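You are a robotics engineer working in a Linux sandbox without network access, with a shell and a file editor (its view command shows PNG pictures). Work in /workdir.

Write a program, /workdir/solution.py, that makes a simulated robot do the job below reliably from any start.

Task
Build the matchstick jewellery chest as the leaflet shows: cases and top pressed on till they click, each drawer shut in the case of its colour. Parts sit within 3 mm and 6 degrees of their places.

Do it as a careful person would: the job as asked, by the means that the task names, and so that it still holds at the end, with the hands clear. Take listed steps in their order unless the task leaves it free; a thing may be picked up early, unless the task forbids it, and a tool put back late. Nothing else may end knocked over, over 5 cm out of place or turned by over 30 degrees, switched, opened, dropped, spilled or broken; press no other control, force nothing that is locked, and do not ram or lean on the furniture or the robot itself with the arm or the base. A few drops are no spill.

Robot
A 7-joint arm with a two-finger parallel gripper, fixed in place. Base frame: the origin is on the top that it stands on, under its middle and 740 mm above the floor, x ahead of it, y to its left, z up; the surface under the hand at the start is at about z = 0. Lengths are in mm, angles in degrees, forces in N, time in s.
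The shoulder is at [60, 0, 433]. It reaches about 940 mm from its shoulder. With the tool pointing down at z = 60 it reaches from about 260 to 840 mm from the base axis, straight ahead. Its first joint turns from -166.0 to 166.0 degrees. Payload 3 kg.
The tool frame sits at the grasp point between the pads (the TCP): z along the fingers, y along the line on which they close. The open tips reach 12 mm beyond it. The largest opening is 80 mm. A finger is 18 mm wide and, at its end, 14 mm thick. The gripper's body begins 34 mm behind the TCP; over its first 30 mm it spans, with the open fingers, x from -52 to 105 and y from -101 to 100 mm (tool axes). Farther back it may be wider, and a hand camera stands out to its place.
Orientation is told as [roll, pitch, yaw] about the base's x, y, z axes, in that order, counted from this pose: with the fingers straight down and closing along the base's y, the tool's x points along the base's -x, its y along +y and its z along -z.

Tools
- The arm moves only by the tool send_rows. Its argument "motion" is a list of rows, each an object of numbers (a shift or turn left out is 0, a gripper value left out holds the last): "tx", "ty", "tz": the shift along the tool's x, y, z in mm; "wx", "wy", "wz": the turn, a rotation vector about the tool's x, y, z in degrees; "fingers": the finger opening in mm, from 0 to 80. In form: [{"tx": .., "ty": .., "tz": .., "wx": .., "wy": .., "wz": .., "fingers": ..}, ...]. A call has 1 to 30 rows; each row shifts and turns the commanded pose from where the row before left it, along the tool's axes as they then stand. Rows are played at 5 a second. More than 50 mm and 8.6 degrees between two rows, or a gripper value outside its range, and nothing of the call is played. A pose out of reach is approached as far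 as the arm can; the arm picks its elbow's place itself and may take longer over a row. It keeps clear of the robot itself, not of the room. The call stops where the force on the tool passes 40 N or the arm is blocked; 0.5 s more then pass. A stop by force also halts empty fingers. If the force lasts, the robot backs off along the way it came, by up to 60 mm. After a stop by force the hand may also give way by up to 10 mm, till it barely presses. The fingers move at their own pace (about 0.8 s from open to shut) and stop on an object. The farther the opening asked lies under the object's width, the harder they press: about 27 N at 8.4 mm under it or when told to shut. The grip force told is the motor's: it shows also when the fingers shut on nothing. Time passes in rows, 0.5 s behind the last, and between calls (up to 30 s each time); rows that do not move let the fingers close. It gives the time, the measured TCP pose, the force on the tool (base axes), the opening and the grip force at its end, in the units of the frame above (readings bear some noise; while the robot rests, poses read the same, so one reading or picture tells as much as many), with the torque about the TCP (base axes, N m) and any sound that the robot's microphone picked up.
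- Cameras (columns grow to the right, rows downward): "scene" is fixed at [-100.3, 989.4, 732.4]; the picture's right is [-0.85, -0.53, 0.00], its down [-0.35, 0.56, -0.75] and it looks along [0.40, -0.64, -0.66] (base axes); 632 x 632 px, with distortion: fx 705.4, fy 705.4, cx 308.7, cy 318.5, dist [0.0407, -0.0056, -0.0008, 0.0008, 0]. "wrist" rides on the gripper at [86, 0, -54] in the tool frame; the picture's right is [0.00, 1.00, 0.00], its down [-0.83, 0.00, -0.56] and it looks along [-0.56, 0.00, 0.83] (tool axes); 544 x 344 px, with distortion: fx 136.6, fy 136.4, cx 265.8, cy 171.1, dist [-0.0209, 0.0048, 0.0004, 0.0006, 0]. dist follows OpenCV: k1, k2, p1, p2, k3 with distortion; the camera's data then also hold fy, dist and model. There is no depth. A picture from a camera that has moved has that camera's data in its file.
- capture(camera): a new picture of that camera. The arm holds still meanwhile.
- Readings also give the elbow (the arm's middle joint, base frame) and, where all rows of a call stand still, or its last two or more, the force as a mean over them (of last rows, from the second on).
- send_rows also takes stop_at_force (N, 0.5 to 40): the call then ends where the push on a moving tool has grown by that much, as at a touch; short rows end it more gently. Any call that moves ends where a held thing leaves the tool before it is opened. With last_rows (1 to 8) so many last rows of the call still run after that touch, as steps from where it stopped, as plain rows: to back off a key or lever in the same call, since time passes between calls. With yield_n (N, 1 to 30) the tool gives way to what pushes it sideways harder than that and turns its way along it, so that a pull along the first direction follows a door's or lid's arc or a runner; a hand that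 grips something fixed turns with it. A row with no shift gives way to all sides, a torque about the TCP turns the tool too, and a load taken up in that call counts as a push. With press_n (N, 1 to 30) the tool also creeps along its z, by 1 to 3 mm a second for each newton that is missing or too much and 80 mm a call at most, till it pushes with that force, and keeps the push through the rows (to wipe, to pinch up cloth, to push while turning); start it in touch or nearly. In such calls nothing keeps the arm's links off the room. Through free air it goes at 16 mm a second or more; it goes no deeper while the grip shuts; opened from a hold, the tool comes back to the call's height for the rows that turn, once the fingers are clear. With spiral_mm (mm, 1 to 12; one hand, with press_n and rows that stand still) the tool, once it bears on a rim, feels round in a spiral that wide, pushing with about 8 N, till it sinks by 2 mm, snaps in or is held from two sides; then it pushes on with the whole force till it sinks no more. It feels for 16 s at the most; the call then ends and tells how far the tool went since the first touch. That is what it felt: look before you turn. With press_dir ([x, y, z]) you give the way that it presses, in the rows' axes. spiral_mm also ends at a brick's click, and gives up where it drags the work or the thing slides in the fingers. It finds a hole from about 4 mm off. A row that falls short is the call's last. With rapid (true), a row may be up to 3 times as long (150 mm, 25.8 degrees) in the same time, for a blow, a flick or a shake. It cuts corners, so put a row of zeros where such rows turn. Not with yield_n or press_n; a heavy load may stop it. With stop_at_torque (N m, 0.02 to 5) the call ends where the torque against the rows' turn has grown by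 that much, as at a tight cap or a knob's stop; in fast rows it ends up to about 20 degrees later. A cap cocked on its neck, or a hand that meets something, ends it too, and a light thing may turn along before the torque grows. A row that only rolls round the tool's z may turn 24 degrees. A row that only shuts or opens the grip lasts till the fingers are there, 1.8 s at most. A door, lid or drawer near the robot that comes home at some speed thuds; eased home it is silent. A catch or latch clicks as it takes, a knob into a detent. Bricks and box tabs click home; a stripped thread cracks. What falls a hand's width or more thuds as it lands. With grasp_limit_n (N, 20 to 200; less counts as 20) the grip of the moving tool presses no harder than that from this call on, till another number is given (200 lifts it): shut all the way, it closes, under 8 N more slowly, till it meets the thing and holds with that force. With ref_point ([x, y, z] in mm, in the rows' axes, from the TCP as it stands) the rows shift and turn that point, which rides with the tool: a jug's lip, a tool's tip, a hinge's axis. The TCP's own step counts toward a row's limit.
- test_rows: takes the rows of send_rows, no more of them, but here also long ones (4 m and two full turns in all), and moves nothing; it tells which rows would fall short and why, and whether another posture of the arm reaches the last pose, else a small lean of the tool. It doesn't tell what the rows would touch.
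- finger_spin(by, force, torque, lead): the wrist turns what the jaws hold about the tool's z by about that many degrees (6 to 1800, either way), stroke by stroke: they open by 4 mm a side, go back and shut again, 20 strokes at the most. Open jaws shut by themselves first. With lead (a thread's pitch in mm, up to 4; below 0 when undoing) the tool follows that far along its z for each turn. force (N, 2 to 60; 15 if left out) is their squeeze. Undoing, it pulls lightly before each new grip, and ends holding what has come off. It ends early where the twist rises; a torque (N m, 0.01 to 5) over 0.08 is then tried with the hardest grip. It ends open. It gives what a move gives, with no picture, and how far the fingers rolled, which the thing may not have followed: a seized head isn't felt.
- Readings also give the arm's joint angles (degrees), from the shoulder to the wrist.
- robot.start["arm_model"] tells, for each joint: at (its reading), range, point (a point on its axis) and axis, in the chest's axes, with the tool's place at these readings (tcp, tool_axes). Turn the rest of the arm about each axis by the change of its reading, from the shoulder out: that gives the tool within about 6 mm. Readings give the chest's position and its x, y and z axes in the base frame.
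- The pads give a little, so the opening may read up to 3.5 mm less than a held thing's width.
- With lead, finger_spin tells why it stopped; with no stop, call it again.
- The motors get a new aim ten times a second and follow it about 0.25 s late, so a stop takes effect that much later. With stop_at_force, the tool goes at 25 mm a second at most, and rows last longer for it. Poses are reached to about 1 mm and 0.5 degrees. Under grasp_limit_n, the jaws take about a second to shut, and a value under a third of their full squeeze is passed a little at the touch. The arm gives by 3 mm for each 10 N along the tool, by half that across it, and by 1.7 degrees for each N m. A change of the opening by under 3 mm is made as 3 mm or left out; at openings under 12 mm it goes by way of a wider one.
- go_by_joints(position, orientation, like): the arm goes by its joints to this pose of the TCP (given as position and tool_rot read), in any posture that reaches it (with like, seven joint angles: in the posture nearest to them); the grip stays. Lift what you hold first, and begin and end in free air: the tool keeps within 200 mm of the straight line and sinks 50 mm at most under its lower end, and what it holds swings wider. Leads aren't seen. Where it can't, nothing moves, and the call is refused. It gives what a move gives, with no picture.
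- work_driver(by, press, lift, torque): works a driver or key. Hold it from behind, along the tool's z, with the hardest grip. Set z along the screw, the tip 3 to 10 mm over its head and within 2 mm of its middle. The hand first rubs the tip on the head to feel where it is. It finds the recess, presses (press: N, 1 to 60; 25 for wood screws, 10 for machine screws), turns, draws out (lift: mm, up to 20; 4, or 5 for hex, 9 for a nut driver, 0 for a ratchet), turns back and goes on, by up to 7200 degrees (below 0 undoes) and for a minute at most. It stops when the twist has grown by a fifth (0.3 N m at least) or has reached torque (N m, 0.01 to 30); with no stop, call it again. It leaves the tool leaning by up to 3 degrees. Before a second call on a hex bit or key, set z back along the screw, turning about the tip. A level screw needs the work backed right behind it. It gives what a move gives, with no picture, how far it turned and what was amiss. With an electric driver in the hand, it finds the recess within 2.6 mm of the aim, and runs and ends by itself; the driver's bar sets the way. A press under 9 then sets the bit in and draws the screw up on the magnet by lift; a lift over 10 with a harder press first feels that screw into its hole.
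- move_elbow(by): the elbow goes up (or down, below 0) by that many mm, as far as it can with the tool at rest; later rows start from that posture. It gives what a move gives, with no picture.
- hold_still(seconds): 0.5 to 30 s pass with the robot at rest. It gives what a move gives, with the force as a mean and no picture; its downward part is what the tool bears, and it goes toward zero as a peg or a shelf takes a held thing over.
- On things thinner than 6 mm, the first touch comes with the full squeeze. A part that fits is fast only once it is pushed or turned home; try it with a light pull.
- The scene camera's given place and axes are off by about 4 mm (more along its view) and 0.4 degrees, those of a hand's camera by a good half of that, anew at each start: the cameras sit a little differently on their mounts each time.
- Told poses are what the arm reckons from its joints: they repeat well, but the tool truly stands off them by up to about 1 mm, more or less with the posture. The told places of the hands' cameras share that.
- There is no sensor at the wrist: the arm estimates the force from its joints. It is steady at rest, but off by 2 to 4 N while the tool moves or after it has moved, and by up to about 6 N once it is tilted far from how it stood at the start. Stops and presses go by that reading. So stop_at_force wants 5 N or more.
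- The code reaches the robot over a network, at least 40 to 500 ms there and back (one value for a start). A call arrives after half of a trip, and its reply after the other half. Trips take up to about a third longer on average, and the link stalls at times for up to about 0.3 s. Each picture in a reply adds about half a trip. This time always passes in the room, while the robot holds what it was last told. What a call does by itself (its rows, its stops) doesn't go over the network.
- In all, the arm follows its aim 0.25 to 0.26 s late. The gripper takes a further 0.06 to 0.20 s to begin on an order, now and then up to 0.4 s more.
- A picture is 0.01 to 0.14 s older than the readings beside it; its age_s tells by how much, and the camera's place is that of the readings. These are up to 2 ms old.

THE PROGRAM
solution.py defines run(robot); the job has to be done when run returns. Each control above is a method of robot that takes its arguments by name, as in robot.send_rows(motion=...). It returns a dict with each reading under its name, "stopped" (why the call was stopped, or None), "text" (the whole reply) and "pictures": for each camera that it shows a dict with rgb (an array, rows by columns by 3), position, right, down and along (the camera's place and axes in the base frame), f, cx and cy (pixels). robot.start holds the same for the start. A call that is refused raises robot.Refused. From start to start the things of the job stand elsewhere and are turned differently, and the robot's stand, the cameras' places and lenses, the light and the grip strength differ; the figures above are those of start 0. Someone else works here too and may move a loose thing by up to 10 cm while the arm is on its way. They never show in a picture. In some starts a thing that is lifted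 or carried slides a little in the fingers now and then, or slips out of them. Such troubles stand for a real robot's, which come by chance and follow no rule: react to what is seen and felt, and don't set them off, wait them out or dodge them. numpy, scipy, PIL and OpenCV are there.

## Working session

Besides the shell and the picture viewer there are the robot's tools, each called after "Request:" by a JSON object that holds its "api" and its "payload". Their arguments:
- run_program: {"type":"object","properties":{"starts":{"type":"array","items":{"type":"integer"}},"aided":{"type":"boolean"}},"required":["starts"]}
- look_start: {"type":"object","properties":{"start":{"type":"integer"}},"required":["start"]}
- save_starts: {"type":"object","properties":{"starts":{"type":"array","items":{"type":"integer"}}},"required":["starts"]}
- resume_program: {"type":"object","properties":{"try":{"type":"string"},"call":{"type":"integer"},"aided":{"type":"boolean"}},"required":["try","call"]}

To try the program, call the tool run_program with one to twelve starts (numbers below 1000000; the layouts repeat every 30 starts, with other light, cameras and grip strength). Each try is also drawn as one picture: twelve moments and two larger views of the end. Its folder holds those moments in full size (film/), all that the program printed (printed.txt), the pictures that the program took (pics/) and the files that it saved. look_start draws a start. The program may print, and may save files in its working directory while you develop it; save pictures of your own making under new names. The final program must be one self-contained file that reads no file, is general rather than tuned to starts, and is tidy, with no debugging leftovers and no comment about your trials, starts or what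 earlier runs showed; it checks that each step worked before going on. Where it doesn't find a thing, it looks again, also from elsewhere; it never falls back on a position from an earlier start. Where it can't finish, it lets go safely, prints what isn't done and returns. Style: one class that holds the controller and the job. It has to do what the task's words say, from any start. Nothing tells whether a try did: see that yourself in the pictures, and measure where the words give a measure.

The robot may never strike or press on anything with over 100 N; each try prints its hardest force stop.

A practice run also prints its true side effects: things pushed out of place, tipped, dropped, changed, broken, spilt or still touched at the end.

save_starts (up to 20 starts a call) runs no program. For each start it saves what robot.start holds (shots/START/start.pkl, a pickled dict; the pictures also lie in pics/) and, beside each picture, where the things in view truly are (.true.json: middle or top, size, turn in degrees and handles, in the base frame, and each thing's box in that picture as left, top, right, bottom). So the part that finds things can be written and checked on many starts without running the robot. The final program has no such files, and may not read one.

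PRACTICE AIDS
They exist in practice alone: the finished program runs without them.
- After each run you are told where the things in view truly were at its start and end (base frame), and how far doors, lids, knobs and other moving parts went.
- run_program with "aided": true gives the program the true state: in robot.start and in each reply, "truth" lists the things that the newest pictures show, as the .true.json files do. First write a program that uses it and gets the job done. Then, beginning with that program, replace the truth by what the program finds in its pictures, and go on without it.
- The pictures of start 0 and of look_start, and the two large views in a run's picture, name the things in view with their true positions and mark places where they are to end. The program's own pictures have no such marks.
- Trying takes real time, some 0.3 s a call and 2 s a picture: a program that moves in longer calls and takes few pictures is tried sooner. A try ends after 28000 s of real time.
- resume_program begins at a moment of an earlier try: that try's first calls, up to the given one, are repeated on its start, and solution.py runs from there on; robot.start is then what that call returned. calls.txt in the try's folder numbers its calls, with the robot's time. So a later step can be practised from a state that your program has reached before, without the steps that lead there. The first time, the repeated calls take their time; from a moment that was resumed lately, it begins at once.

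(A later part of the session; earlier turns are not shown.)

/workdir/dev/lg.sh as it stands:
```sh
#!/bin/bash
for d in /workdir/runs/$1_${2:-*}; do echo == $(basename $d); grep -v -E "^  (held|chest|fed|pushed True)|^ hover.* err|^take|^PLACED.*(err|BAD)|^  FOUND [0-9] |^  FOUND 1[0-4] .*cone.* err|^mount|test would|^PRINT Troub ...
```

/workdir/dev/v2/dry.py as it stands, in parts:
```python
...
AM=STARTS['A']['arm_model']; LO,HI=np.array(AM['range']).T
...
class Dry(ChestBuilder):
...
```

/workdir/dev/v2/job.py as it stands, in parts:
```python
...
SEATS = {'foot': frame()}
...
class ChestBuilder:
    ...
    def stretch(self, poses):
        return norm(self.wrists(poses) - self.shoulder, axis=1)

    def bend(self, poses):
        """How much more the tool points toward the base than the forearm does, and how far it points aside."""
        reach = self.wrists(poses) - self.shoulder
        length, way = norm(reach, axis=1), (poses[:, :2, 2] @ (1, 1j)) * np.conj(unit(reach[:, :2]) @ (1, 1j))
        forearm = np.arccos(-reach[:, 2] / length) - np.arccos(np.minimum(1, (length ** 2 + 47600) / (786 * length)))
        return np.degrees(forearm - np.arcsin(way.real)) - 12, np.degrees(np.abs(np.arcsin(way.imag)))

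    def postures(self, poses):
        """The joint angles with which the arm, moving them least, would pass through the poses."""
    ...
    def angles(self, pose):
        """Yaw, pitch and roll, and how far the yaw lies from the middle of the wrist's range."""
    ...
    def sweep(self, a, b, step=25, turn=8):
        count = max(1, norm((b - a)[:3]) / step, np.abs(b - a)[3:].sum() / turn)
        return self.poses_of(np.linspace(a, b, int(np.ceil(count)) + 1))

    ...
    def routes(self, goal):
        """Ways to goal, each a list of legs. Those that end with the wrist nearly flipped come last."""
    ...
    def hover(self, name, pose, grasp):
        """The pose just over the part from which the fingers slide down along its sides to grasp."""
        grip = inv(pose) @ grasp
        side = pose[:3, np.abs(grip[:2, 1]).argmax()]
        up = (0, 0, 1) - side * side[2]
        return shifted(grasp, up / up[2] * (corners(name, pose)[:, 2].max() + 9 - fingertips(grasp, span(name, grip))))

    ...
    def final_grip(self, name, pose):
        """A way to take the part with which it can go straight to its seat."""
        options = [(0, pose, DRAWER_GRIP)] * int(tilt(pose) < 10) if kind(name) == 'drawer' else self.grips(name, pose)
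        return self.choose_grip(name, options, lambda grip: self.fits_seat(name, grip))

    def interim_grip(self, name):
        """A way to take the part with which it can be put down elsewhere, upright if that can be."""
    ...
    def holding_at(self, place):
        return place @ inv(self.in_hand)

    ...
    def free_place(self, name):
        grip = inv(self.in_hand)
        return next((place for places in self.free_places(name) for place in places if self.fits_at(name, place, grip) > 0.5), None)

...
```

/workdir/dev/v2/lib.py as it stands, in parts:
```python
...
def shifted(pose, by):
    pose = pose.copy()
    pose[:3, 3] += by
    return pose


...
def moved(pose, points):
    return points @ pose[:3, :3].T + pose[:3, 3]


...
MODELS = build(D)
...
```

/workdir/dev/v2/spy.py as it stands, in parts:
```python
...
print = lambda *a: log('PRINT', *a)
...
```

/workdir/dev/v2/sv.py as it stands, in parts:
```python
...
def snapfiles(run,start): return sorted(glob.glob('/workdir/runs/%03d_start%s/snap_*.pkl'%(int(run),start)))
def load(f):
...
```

Request:
{"api": "run_program", "payload": {"starts": [214,215,216,217], "aided": true}}

```text
start 214: the program ran to its end; ended at 343 s after 209 calls; force stops 0; side effects: none; picture: runs/036_start214/film.png
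truly, at the start (base frame, mm): red little drawer middle [328.0, 180.0, 36.0], turned -90.0 degrees; green little drawer middle [228.0, 280.0, 36.0], turned -90.0 degrees; blue little drawer middle [228.0, 180.0, 36.0], turned -90.0 degrees; yellow little drawer middle [328.0, 280.0, 36.0], turned -90.0 degrees; little mirror middle [429.0, 425.0, 60.0], turned -90.0 degrees; ring cone middle [425.0, 175.0, 45.0], turned -90.0 degrees; ring cone middle [425.0, 120.0, 45.0], turned -90.0 degrees; red drawer case middle [237.0, 705.0, 44.0], turned -90.0 degrees; green drawer case middle [367.0, 585.0, 44.0], turned -90.0 degrees; blue drawer case middle [237.0, 585.0, 44.0], turned -90.0 degrees; yellow drawer case middle [367.0, 705.0, 44.0], turned -90.0 degrees; chest top middle [425.0, 265.0, 40.0], turned -90.0 degrees; chest foot middle [287.0, 425.0, 36.0], turned -90.0 degrees; drawer work board middle [317.0, 425.0, 19.0], turned -90.0 degrees
truly, at the end (base frame, mm): red little drawer middle [328.0, 180.0, 36.0], turned -90.0 degrees; green little drawer middle [228.0, 280.0, 36.0], turned -90.0 degrees; blue little drawer middle [228.0, 180.0, 36.0], turned -90.0 degrees; yellow little drawer middle [328.0, 280.0, 36.0], turned -90.0 degrees; little mirror middle [429.0, 425.0, 60.0], turned -90.0 degrees; red drawer case middle [287.0, 425.0, 58.0], turned -90.0 degrees; green drawer case middle [287.0, 425.0, 88.0], turned -90.0 degrees; blue drawer case middle [283.0, 577.0, 44.0], turned 79.0 degrees; yellow drawer case middle [367.0, 705.0, 44.0], turned -90.0 degrees; chest foot middle [287.0, 425.0, 36.0], turned -90.0 degrees; drawer work board middle [317.0, 425.0, 19.0], turned -90.0 degrees; jewellery chest leaflet middle [588.0, 428.0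, 133.0], turned -89.0 degrees

start 215: the program ran to its end; ended at 1696 s after 1076 calls; force stops 0; side effects: none; picture: runs/036_start215/film.png
truly, at the start (base frame, mm): red little drawer middle [328.0, 180.0, 36.0], turned -90.0 degrees; green little drawer middle [228.0, 280.0, 36.0], turned -90.0 degrees; blue little drawer middle [228.0, 180.0, 36.0], turned -90.0 degrees; yellow little drawer middle [328.0, 280.0, 36.0], turned -90.0 degrees; little mirror middle [429.0, 425.0, 60.0], turned -90.0 degrees; ring cone middle [425.0, 175.0, 45.0], turned -90.0 degrees; ring cone middle [425.0, 120.0, 45.0], turned -90.0 degrees; red drawer case middle [237.0, 705.0, 44.0], turned -90.0 degrees; green drawer case middle [367.0, 585.0, 44.0], turned -90.0 degrees; blue drawer case middle [237.0, 585.0, 44.0], turned -90.0 degrees; yellow drawer case middle [367.0, 705.0, 44.0], turned -90.0 degrees; chest top middle [425.0, 265.0, 40.0], turned -90.0 degrees; jewellery chest leaflet middle [592.0, 414.0, 133.0], turned -88.0 degrees; chest foot middle [287.0, 425.0, 36.0], turned -90.0 degrees; drawer work board middle [317.0, 425.0, 19.0], turned -90.0 degrees
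truly, at the end (base frame, mm): red little drawer middle [279.0, 425.0, 58.0], turned -90.0 degrees; green little drawer middle [279.0, 425.0, 88.0], turned -90.0 degrees; blue little drawer middle [279.0, 426.0, 118.0], turned -90.0 degrees; yellow little drawer middle [279.0, 425.0, 148.0], turned -90.0 degrees; little mirror middle [306.0, 425.0, 202.0], turned -90.0 degrees; ring cone middle [276.0, 452.0, 194.0], turned -24.0 degrees; ring cone middle [276.0, 399.0, 194.0], turned 163.0 degrees; red drawer case middle [287.0, 425.0, 58.0], turned -90.0 degrees; green drawer case middle [287.0, 425.0, 88.0], turned -90.0 degrees; blue drawer case middle [287.0, 425.0, 118.0], turned -90.0 degrees; yellow drawer case middle [287.0, 425.0, 148.0], turned -90.0 degrees; chest top middle [287.0, 425.0, 174.0], turned -90.0 degrees; chest foot middle [287.0, 425.0, 36.0], turned -90.0 degrees; drawer work board middle [317.0, 425.0, 19.0], turned -90.0 degrees; jewellery chest leaflet middle [593.0, 414.0, 133.0], turned -88.0 degrees

start 216: the program ran to its end; ended at 3552 s after 1611 calls; force stops 0; side effects: none; picture: runs/036_start216/film.png
truly, at the start (base frame, mm): red little drawer middle [328.0, 180.0, 36.0], turned -90.0 degrees; green little drawer middle [228.0, 280.0, 36.0], turned -90.0 degrees; blue little drawer middle [228.0, 180.0, 36.0], turned -90.0 degrees; yellow little drawer middle [328.0, 280.0, 36.0], turned -90.0 degrees; little mirror middle [429.0, 425.0, 60.0], turned -90.0 degrees; ring cone middle [425.0, 175.0, 45.0], turned -90.0 degrees; ring cone middle [425.0, 120.0, 45.0], turned -90.0 degrees; red drawer case middle [237.0, 705.0, 44.0], turned -90.0 degrees; green drawer case middle [367.0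, 585.0, 44.0], turned -90.0 degrees; blue drawer case middle [237.0, 585.0, 44.0], turned -90.0 degrees; yellow drawer case middle [367.0, 705.0, 44.0], turned -90.0 degrees; chest top middle [425.0, 265.0, 40.0], turned -90.0 degrees; jewellery chest leaflet middle [593.0, 424.0, 133.0], turned -90.0 degrees; chest foot middle [287.0, 425.0, 36.0], turned -90.0 degrees; drawer work board middle [317.0, 425.0, 19.0], turned -90.0 degrees
truly, at the end (base frame, mm): red little drawer middle [279.0, 425.0, 58.0], turned -90.0 degrees; green little drawer middle [279.0, 425.0, 88.0], turned -90.0 degrees; little mirror middle [329.0, 305.0, 55.0], turned 1.0 degrees; ring cone middle [425.0, 175.0, 45.0], turned -90.0 degrees; ring cone middle [425.0, 120.0, 45.0], turned -90.0 degrees; red drawer case middle [287.0, 425.0, 58.0], turned -90.0 degrees; green drawer case middle [287.0, 425.0, 88.0], turned -90.0 degrees; blue drawer case middle [287.0, 425.0, 118.0], turned -90.0 degrees; chest foot middle [287.0, 425.0, 36.0], turned -90.0 degrees; drawer work board middle [317.0, 425.0, 19.0], turned -90.0 degrees; jewellery chest leaflet middle [593.0, 424.0, 133.0], turned -90.0 degrees

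start 217: the program ran to its end; ended at 197 s after 113 calls; force stops 0; side effects: none; picture: runs/036_start217/film.png
truly, at the start (base frame, mm): red little drawer middle [359.0, -34.0, 36.0], turned -135.0 degrees; green little drawer middle [360.0, 107.0, 36.0], turned -135.0 degrees; blue little drawer middle [289.0, 36.0, 36.0], turned -135.0 degrees; yellow little drawer middle [430.0, 36.0, 36.0], turned -135.0 degrees; little mirror middle [604.0, 68.0, 60.0], turned -135.0 degrees; ring cone middle [424.0, -106.0, 45.0], turned -135.0 degrees; ring cone middle [385.0, -145.0, 45.0], turned -135.0 degrees; red drawer case middle [666.0, 401.0, 44.0], turned -135.0 degrees; green drawer case middle [673.0, 225.0, 44.0], turned -135.0 degrees; blue drawer case middle [581.0, 317.0, 44.0], turned -135.0 degrees; yellow drawer case middle [758.0, 310.0, 44.0], turned -135.0 degrees; chest top middle [488.0, -43.0, 40.0], turned -135.0 degrees; jewellery chest leaflet middle [682.0, -80.0, 133.0], turned -133.0 degrees; chest foot middle [503.0, 168.0, 36.0], turned -135.0 degrees; drawer work board middle [525.0, 147.0, 19.0], turned -135.0 degrees
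truly, at the end (base frame, mm): red little drawer middle [359.0, -34.0, 36.0], turned -135.0 degrees; green little drawer middle [360.0, 107.0, 36.0], turned -135.0 degrees; blue little drawer middle [289.0, 36.0, 36.0], turned -135.0 degrees; yellow little drawer middle [430.0, 36.0, 36.0], turned -135.0 degrees; little mirror middle [604.0, 68.0, 60.0], turned -135.0 degrees; ring cone middle [424.0, -106.0, 45.0], turned -135.0 degrees; ring cone middle [385.0, -145.0, 45.0], turned -135.0 degrees; red drawer case middle [625.0, 233.0, 44.0], turned -86.0 degrees; green drawer case middle [647.0, 406.0, 56.0], turned -135.0 degrees; blue drawer case middle [581.0, 317.0, 44.0], turned -135.0 degrees; yellow drawer case middle [758.0, 310.0, 44.0], turned -135.0 degrees; chest top middle [488.0, -43.0, 40.0], turned -135.0 degrees; chest foot middle [503.0, 168.0, 36.0], turned -135.0 degrees; drawer work board middle [525.0, 147.0, 19.0], turned -135.0 degrees
```

```bash
cd /workdir/dev/v2; ../lg.sh 036 "" 36
```

```text
== 036_start214
DROP red case 10/17 [14.9 62.8 51.5] #44
  FOUND 12 red case [15.  99.3 -0.1] err [ 0.  -0.9 -0.5] a0 t0/0 1.16
  looked 5 21s True [([15.0, 100.0, 17.0], 0)]
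DROP blue case 7/11 [  0.    0.5 100.1] #139
  FOUND 26 blue case [ -3.3 153.1  31.4] BAD [ 0.7  1.9 -3. ] a180 t180/180 1.21
  looked 5 17s True [([-4.0, 151.0, 17.0], 180)]
  travel False 3.8s [-67.4 150.   80.8] [67. 65.  5. 66. -9. 80. -4.]
  travel False 3.6s [-67.4 190.   80.8] [67. 65.  5. 66. -9. 80. -4.]
PRINT Trouble: no room to put the blue case down.
PRINT Trouble: no room to put the blue case down.
PRINT Trouble: no room to put the blue case down.
PRINT Trouble: no room to put the blue case down.
PRINT Trouble: no room to put the blue case down.
PRINT Stopped, as the blue case could not be fitted. Not done: blue case, yellow case, top, red drawer, green drawer, blue drawer, yellow drawer, mirr
  #207 340s send_rows [287.2, 597.2, 43.0] [-0.6, 0.6, 2.4] 58.0 ["stopped in row 26: the force on the tool changed by as much as was asked; the comma
END cpu 84
== 036_start215
DROP red case 6/17 [  6.7 129.9  56.4] #46
  GONE 8 blue case BAD [ 4.   3.9 -0.7] a0 t0/0
  FOUND 12 red case [  2.3 170.3  29.4] err [ 0.8  0.4 -0.2] a0 t90/90 1.27
  looked 5 21s True [([17.0, 177.0, 30.0], 90)]
  SLID 14 [-2.3  0.4  9.6 -3.9] 11.6/0.37 12.6/0.37 13.5/0.39 BAD [ 2.8 -0.6  6.4] a0 t4/0
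PRINT Trouble: the red case cannot be lined up with its seat.
  SLID 15 [10.  -0.   2.1  4.2] 5.1/0.24 16.9/0.47 17.2/0.48 err [2.2 0.2 0.7] a-0 t85/86
  #95 177s send_rows [223.9, 574.3, 99.7] [-0.3, 1.3, -3.4] 58.1 ["stopped in row 4: the force on the tool changed by as much as was asked; the comman
  FOUND 32 red case [-225.1  148.   -27.5] err [-0.1  0.  -1.2] a-0 t0/0 1.39
  looked 17 57s True [([-225.0, 148.0, -9.0], 0)]
  FOUND 45 blue case [-54.  156.8   0.1] err [ 0.  -0.3 -0.6] a0 t0/0 1.29
  looked 5 16s True [([-54.0, 157.0, 18.0], 0)]
DROP yellow case 13/16 [  0.8   0.2 130. ] #301
  FOUND 55 yellow case [ 21.4 134.6  33.5] err [ 0.5  0.4 -1.2] a-0 t180/180 1.28
  looked 5 13s True [([21.0, 134.0, 18.0], 180)]
  travel True 0.4s [  0.6   0.7 151.3] [113.  26. -47. 143. -47.  13. 116.]
  SLID 59 [-2.8 -0.2  3.3 -7.1] 24.6/0.48 32.3/0.56 32.1/0.55 BAD [-2.1 -0.8  3. ] a-0 t7/0
  pushed False [-0.6  0.2  5.4] 8N
  pushed False [-0.3 -0.7  4.7] 12N
  pushed False [ 1.3 -0.4  4.6] 11N
  pushed False [-1.4 -0.1  4.6] 10N
  pushed False [0.1 1.1 5.8] 9N
  pushed False [-1.1 -0.7  3.3] 9N
  pushed False [2.4 0.  4.9] 10N
  pushed False [-2.5 -0.5  3.7] 8N
  pushed False [1.9 0.9 6.3] 7N
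  pushed False [-1.1 -1.   3.8] 9N
  pushed False [ 1.1 -1.5  4.6] 8N
  pushed False [-1.9  2.4  5.9] 14N
PRINT Trouble: the yellow case does not find its seat.
  SLID 72 [ 3.6  1.  -4.5  4.2] 35.7/0.55 42.0/0.66 43.2/0.66 BAD [ 0.9  0.1 -2.5] a1 t4/1
  FOUND 77 yellow case [-67.  150.4   0.1] err [ 0.1  0.3 -0.6] a-0 t0/0 1.23
  looked 5 13s True [([-67.0, 150.0, 18.0], 0)]
  travel True 5.9s [ -54.6 -144.5   40.2] [  59.   30.   -1.  160.   -2.  -10. -120.]
  #803 1244s send_rows [189.2, 425.0, 162.2] [-0.8, 2.4, -2.5] 59.9 ['heard: thud']
DROP yellow drawer 9/13 [-73.    0.2 119.4] #804
== 036_start216
DROP red case 6/17 [  6.3 130.5  56.8] #47
  FOUND 12 red case [ -1.7 180.2  16.9] err [ 0.1 -0.2  0.5] a0 t35/35 1.29
  looked 5 24s True [([7.0, 184.0, 30.0], 35)]
  #172 306s send_rows [366.7, 704.6, 80.3] [-1.0, -0.9, 0.5] 12.8 ['stopped in row 8: the held thing left the tool; the commanded pose is now the meas
PRINT Trouble: the yellow case slipped out of the fingers.
  FOUND 29 yellow case [ 79.4 279.7   0.1] err [-0.6 -0.7 -0.2] a0 t0/0 1.24
  looked 4 9s True [([80.0, 280.0, 17.0], 0)]
DROP yellow case 14/17 [  0.7   0.2 129.3] #210
  FOUND 35 yellow case [ 40.1 170.2  33.4] err [ 1.  -0.2 -0.9] a0 t180/180 1.37
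  looked 5 13s True [([39.0, 170.0, 17.0], 180)]
  travel True 0.3s [-65.9 150.   81.2] [131.  61. -48. 114. -20.  26. 118.]
  travel True 0.4s [ -0.1   0.6 150.5] [114.  26. -48. 143. -46.  12. 115.]
  SLID 40 [-2.1 -0.6  1.7 -3.6] 35.0/0.59 38.2/0.62 40.7/0.65 BAD [-2.4 -0.1  1.8] a0 t3/0
  pushed False [0.1 0.1 3. ] 13N
  pushed False [-0.6 -0.1  3.4] 13N
  pushed False [ 1.2 -0.1  4.3] 9N
  pushed False [-1.5 -0.1  3. ] 13N
  pushed False [0.5 1.  5.7] 8N
  pushed False [2.5 0.1 3.9] 8N
  pushed False [1.8 1.1 5.3] 11N
  pushed False [ 1.4 -0.7  4.1] 8N
  pushed False [-1.2  1.4  5.7] 8N
PRINT Trouble: the yellow case does not find its seat.
  FOUND 58 yellow case [-63.2 151.    0.1] err [-0.3 -0.3 -0.2] a-0 t0/0 1.35
  looked 5 15s True [([-63.0, 151.0, 17.0], 0)]
  LEANS 1.3 73 [-0.1  0.6  1.2  0.4] 75.1/0.44 101.5/0.54 err [-0.1  0.2 -0.1] a0 t1/1
  travel True 4.1s [ -54.4 -144.7   40.2] [ 62.  31. -12. 158. -39. -10. -90.]
  LEANS 1.0 81 [-0.6  0.1  0.6  0.4] 71.5/0.37 93.3/0.43 err [-0.7 -0.3 -0.7] a0 t1/1
  #710 1270s send_rows [187.1, 424.7, 162.4] [-1.8, 0.2, 1.0] 60.0 ['heard: thud']
DROP yellow drawer 9/13 [-74.9  -0.3 119.2] #711
  FOUND 98 yellow drawer [-84.6  14.8   0.4] err [-0.9 -0.4  0.6] a0 t0/0 1.39
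  looked 5 18s True [([-91.0, 15.0, 9.0], 0)]
  #746 1339s send_rows [176.5, 439.2, 66.3] [-2.1, -1.7, 0.4] 6.6 ['stopped in row 6: the held thing left the tool; the commanded pose is now the meas
PRINT Trouble: the yellow drawer slipped out of the fingers.
  FOUND 104 yellow drawer [-86.7  15.4   0.3] err [-0.9 -0.8  0.5] a-0 t0/0 1.48
  looked 5 22s True [([-93.0, 16.0, 9.0], 0)]
== 036_start217
DROP red case 10/17 [ 2.4 72.7 47.8] #45
  GONE 8 green case BAD [-10.9  -2.6   0.5] a-6 t0/0
  FOUND 16 red case [ 92.7 163.1  32.3] BAD [ 52.7  44.8 -12.3] a161 t180/142 0.99
  looked 9 24s True [([40.0, 118.0, 28.0], 142)]
 hover 17 red case 0.93/0.39 BAD [ 49.9  43.9 -12.1] a161 t180/142
  SLID 18 [  1.4   0.2   4.1 -16.9] -0.2/0.15 32.3/0.49 34.4/0.51 BAD [-106.4  137.6   67.1] a131 t107/180
PRINT Trouble: no room to put the red case down.
PRINT Trouble: no room to put the red case down.
PRINT Trouble: no room to put the red case down.
PRINT Trouble: no room to put the red case down.
PRINT Trouble: no room to put the red case down.
PRINT Stopped, as the red case could not be fitted. Not done: red case, green case, blue case, yellow case, top, red drawer, green drawer, blue drawer
  #111 194s send_rows [648.3, 405.1, 54.9] [-0.6, 0.6, 2.8] 58.1 ["stopped in row 29: the force on the tool changed by as much as was asked; the comma
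END cpu 55
```

```bash
cd /workdir/dev/v2 && ../lg.sh 036 start215 100 | tail -n +37 | cut -c1-130 | head -30; ../lg.sh 036 start216 100 | tail -n +37 | cut -c1-130 | head -40; grep "^take" ../../runs/036_start214/log.txt | tail -1;  grep -A3 "^take red" ../../runs/036_start217/log.txt | tail -4;  grep "^take yellow case" ../../runs/036_start215/log.txt
```

```text
DROP yellow drawer 9/13 [-73.    0.2 119.4] #804
  FOUND 117 yellow drawer [-75.9  18.    5.3] err [-0.8 -0.4 -0.4] a-0 t12/12 1.39
  looked 5 18s True [([-84.0, 18.0, 14.0], 12)]
  #902 1413s send_rows [307.2, 425.0, 238.2] [-0.3, 1.3, 1.2] 69.9 ['heard: thud']
DROP mirror 8/11 [ 19.9  -0.1 170.2] #903
  FOUND 131 mirror [83.6  4.2  5.5] err [ 0.2  0.3 -0.6] a0 t84/84 1.20
  looked 5 17s True [([106.0, -20.0, 10.0], 84)]
  travel True 0.5s [  8.9   1.3 214.1] [132.  20. -66. 145. -46.  20. 112.]
  #1014 1590s send_rows [263.8, 342.3, 230.5] [0.3, 0.9, 0.3] 30.0 ['heard: thud']
DROP right cone 15/24 [-21.5 -83.  186.2] #1015
  travel True 5.0s [   0.4 -158.6   77.5] [  46.   23.   -4.  149. -107.    8.  -31.]
  FOUND 145 right cone [ -29.5 -113.1    0.1] err [ 0.3 -0.2 -1.1] a0 t0/0 1.35
  looked 5 17s True [([-11.0, 27.0, 168.0], 0), ([-30.0, -113.0, 19.0], 0)]
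  SLID 147 [ -1.8   0.1   1.3 -11.1] 2.8/0.66 4.4/0.59 4.6/0.61 BAD [1.4 0.3 0.6] a0 t11/0
  pushed False [-0.7 -0.   4.5] 8N
  pushed False [-0.7 -0.   4.5] 8N
PRINT The chest is built.
END cpu 357
  looked 5 22s True [([-93.0, 16.0, 9.0], 0)]
  #822 1493s send_rows [305.2, 425.0, 238.6] [0.1, -1.0, 0.6] 70.0 ['heard: thud']
DROP mirror 9/12 [ 19.    0.4 170. ] #823
  FOUND 150 mirror [146.5 -27.1   3.1] BAD [114.5 123.9 -25.2] a161 t90/90 0.92
  looked 39 158s True [([42.0, -120.0, 28.0], 90)]
PRINT Trouble: no way to take the mirror.
  travel True 5.1s [ 185.3 -230.7   77.1] [ 17.  30.  -1. 136. -90.   3. -74.]
  FOUND 183 mirror [54.5  8.7 11.4] BAD [  5.7 132.7  15.2] a-93 t14/90 1.13
  looked 33 153s True [([42.0, -120.0, 28.0], 90)]
PRINT Trouble: no way to take the mirror.
  FOUND 212 mirror [-18.8 -63.2  24.1] BAD [-45.5  47.8  23.6] a-175 t33/90 1.23
  looked 29 127s True [([42.0, -120.0, 28.0], 90)]
 hover 213 mirror 0.69/0.26 BAD [-40.   49.1  23. ] a-158 t32/90
 hover 214 mirror 0.50/0.17 False
  travel True 4.8s [ -83.6 -108.8   77.1] [ 72.  23. -13. 151. -92.   7. -27.]
  travel True 6.1s [-112.9 -100.3   77.1] [ 61.  22.   2. 152. -91.  13. -26.]
  FOUND 239 mirror [-55.9 -11.    4.4] BAD [-95.2 114.1   8.5] a89 t11/90 0.92
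  looked 25 125s True [([42.0, -120.0, 28.0], 90)]
 hover 240 mirror 1.05/0.48 BAD [-93.7 115.8   7.8] a88 t12/90
PRINT Trouble: no way to take the mirror.
  FOUND 249 mirror [-54.  -26.9   8.7] BAD [-93.1  91.4  13.3] a88 t6/90 1.05
  looked 9 47s True [([42.0, -120.0, 28.0], 90)]
PRINT Trouble: no way to take the mirror.
  FOUND 282 mirror [47.3 -1.  12.1] BAD [ 32.7 120.5   1.5] a-87 t57/90 0.91
  looked 33 158s True [([42.0, -120.0, 28.0], 90)]
 hover 283 mirror 0.52/0.26 BAD [ 32.7 120.5   1.5] a-87 t57/90
  FOUND 292 mirror [-53.8 -10.1  10.2] BAD [-92.2 107.4  14.6] a90 t8/90 0.99
  looked 9 49s True [([42.0, -120.0, 28.0], 90)]
PRINT Trouble: no way to take the mirror.
PRINT Stopped, as the mirror could not be fitted. Not done: mirror, left cone, right cone.
END cpu 1076
take blue case [ 0. 20. 15.] [78.9 30.  -0.  36.6] #162 t268
take red case [ 0.   0.  16.4] [186.4 -30.   -0.   84.1] #85 t137
 hover 17 red case 0.93/0.39 BAD [ 49.9  43.9 -12.1] a161 t180/142
  SLID 18 [  1.4   0.2   4.1 -16.9] -0.2/0.15 32.3/0.49 34.4/0.51 BAD [-106.4  137.6   67.1] a131 t107/180
PRINT Trouble: no room to put the red case down.
take yellow case [-0.  0. 21.] [ -0.6  -0.    0.  112.2] #285 t469
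take yellow case [-0.   0.  16.7] [126.8  50.    0.    4.4] #326 t525
take yellow case [ 0.  0. 21.] [  0.   60.    0.  104.1] #346 t571
take yellow case [ 0. -0. 21.] [  0.   -0.    0.  119.5] #522 t777
```

```bash
cd /workdir/dev/v2 && export OMP_NUM_THREADS=1 && grep -m4 "test would" ../../runs/036_start214/log.txt; cat > t25.py <<'EOF'
from sv import *
import dry
np.set_printoptions(suppress=True,precision=0,linewidth=200)
for run,st,k,lay,name in ((36,214,27,'A','blue case'),(35,213,19,'A','blue case'),(35,203,18,'D','red case')):
    b0,v,s=load(snapfiles(run,st)[k]); b=dry.Dry(lay)
    for key in ('loose','lost','built','pose','aim','joints','opening','board','foot','holder'): setattr(b,key,getattr(b0,key))
    pose=b.loose[name]; ch=b.final_grip(name,pose) or b.interim_grip(name)
    grip=inv(pose)@b.pose; grip=inv(pose)@shifted(b.pose,(0,0,pose[2,3]*0+moved(pose,MODELS[name]['middle'])[2]-b.pose[2,3]))
    b.held=name; b.in_hand=inv(grip); del b.loose[name]; b.opening=58
    place=b.free_place(name) if st!=203 else b.foot@SEATS[name]
    goal=b.hover(name,place,b.holding_at(place)); print(st,goal[:3,3],np.array(b.angles(goal)),'stretch',b.stretch(goal[None]),'bend',b.bend(goal[None]),'from',b.joints)
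    for legs in itertools.islice(b.routes(goal),2):
        q=b.postures(np.concatenate([b.sweep(*l) for l in legs])); print('   ',q[-1],'min',q.min(0),'max',q.max(0))
print(dry.AM['range'])
EOF
python t25.py
```

```text
  #175 test would fall short: row 7, 8 (row 7: the arm would meet the robot's body; short by 5.0 mm and 16.0 deg
  #176 test would fall short: row 7, 8 (row 7: the arm would meet the robot's body; short by 12.0 mm and 7.0 deg
  #177 test would fall short: row 7 (row 7: the arm would meet the robot's body; short by 7.0 mm and 17.0 degree
  #178 test would fall short: row 7, 8 (row 7: the arm would meet the robot's body; short by 5.0 mm and 15.0 deg
214 [221. 575. 107.] [ -0. -60.  -0. 137.] stretch [543.] bend (array([22.]), array([60.])) from [67. 65.  5. 66. -9. 79. -4.]
    [145.  80. -58. 112.   6.  30. 105.] min [ 65.  36. -58.  66.  -9.   1.  -4.] max [145.  80.   6. 124.   6.  79. 105.]
    [143.  77. -57. 112.   1.  30. 109.] min [ 67.  43. -57.  66.  -9.   7.  -4.] max [143.  78.   6. 115.   1.  79. 109.]
213 [220. 576. 108.] [  0. -60.  -0. 137.] stretch [543.] bend (array([23.]), array([60.])) from [ 66.  69.  13.  58. -21.  83. -10.]
    [141.  74. -55. 112.  -9.  30. 115.] min [ 58.  43. -55.  58. -25.   1. -10.] max [141.  74.  15. 118.  -9.  83. 115.]
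    [139.  71. -53. 112. -15.  31. 119.] min [ 60.  46. -53.  58. -25.   6. -10.] max [139.  73.  15. 112. -14.  83. 119.]
203 [237. 424.  98.] [  0. -40.  -0. 129.] stretch [396.] bend (array([-0.]), array([38.])) from [66. 70.  5. 60. 42. 77. 49.]
    [138.  55. -51. 144.  -3.   2. 103.] min [ 66.  34. -51.  59.  -4.   2.  45.] max [138.  70.   5. 144.  42.  77. 103.]
    [139.  56. -51. 144.   5.   2.  96.] min [ 65.  29. -51.  59.   3.   2.  41.] max [139.  70.   5. 144.  42.  77.  96.]
[[-164.0, 164.0], [-99.0, 99.0], [-164.0, 164.0], [6.0, 174.0], [-164.0, 164.0], [-33.0, 179.0], [-209.0, 119.0]]
```

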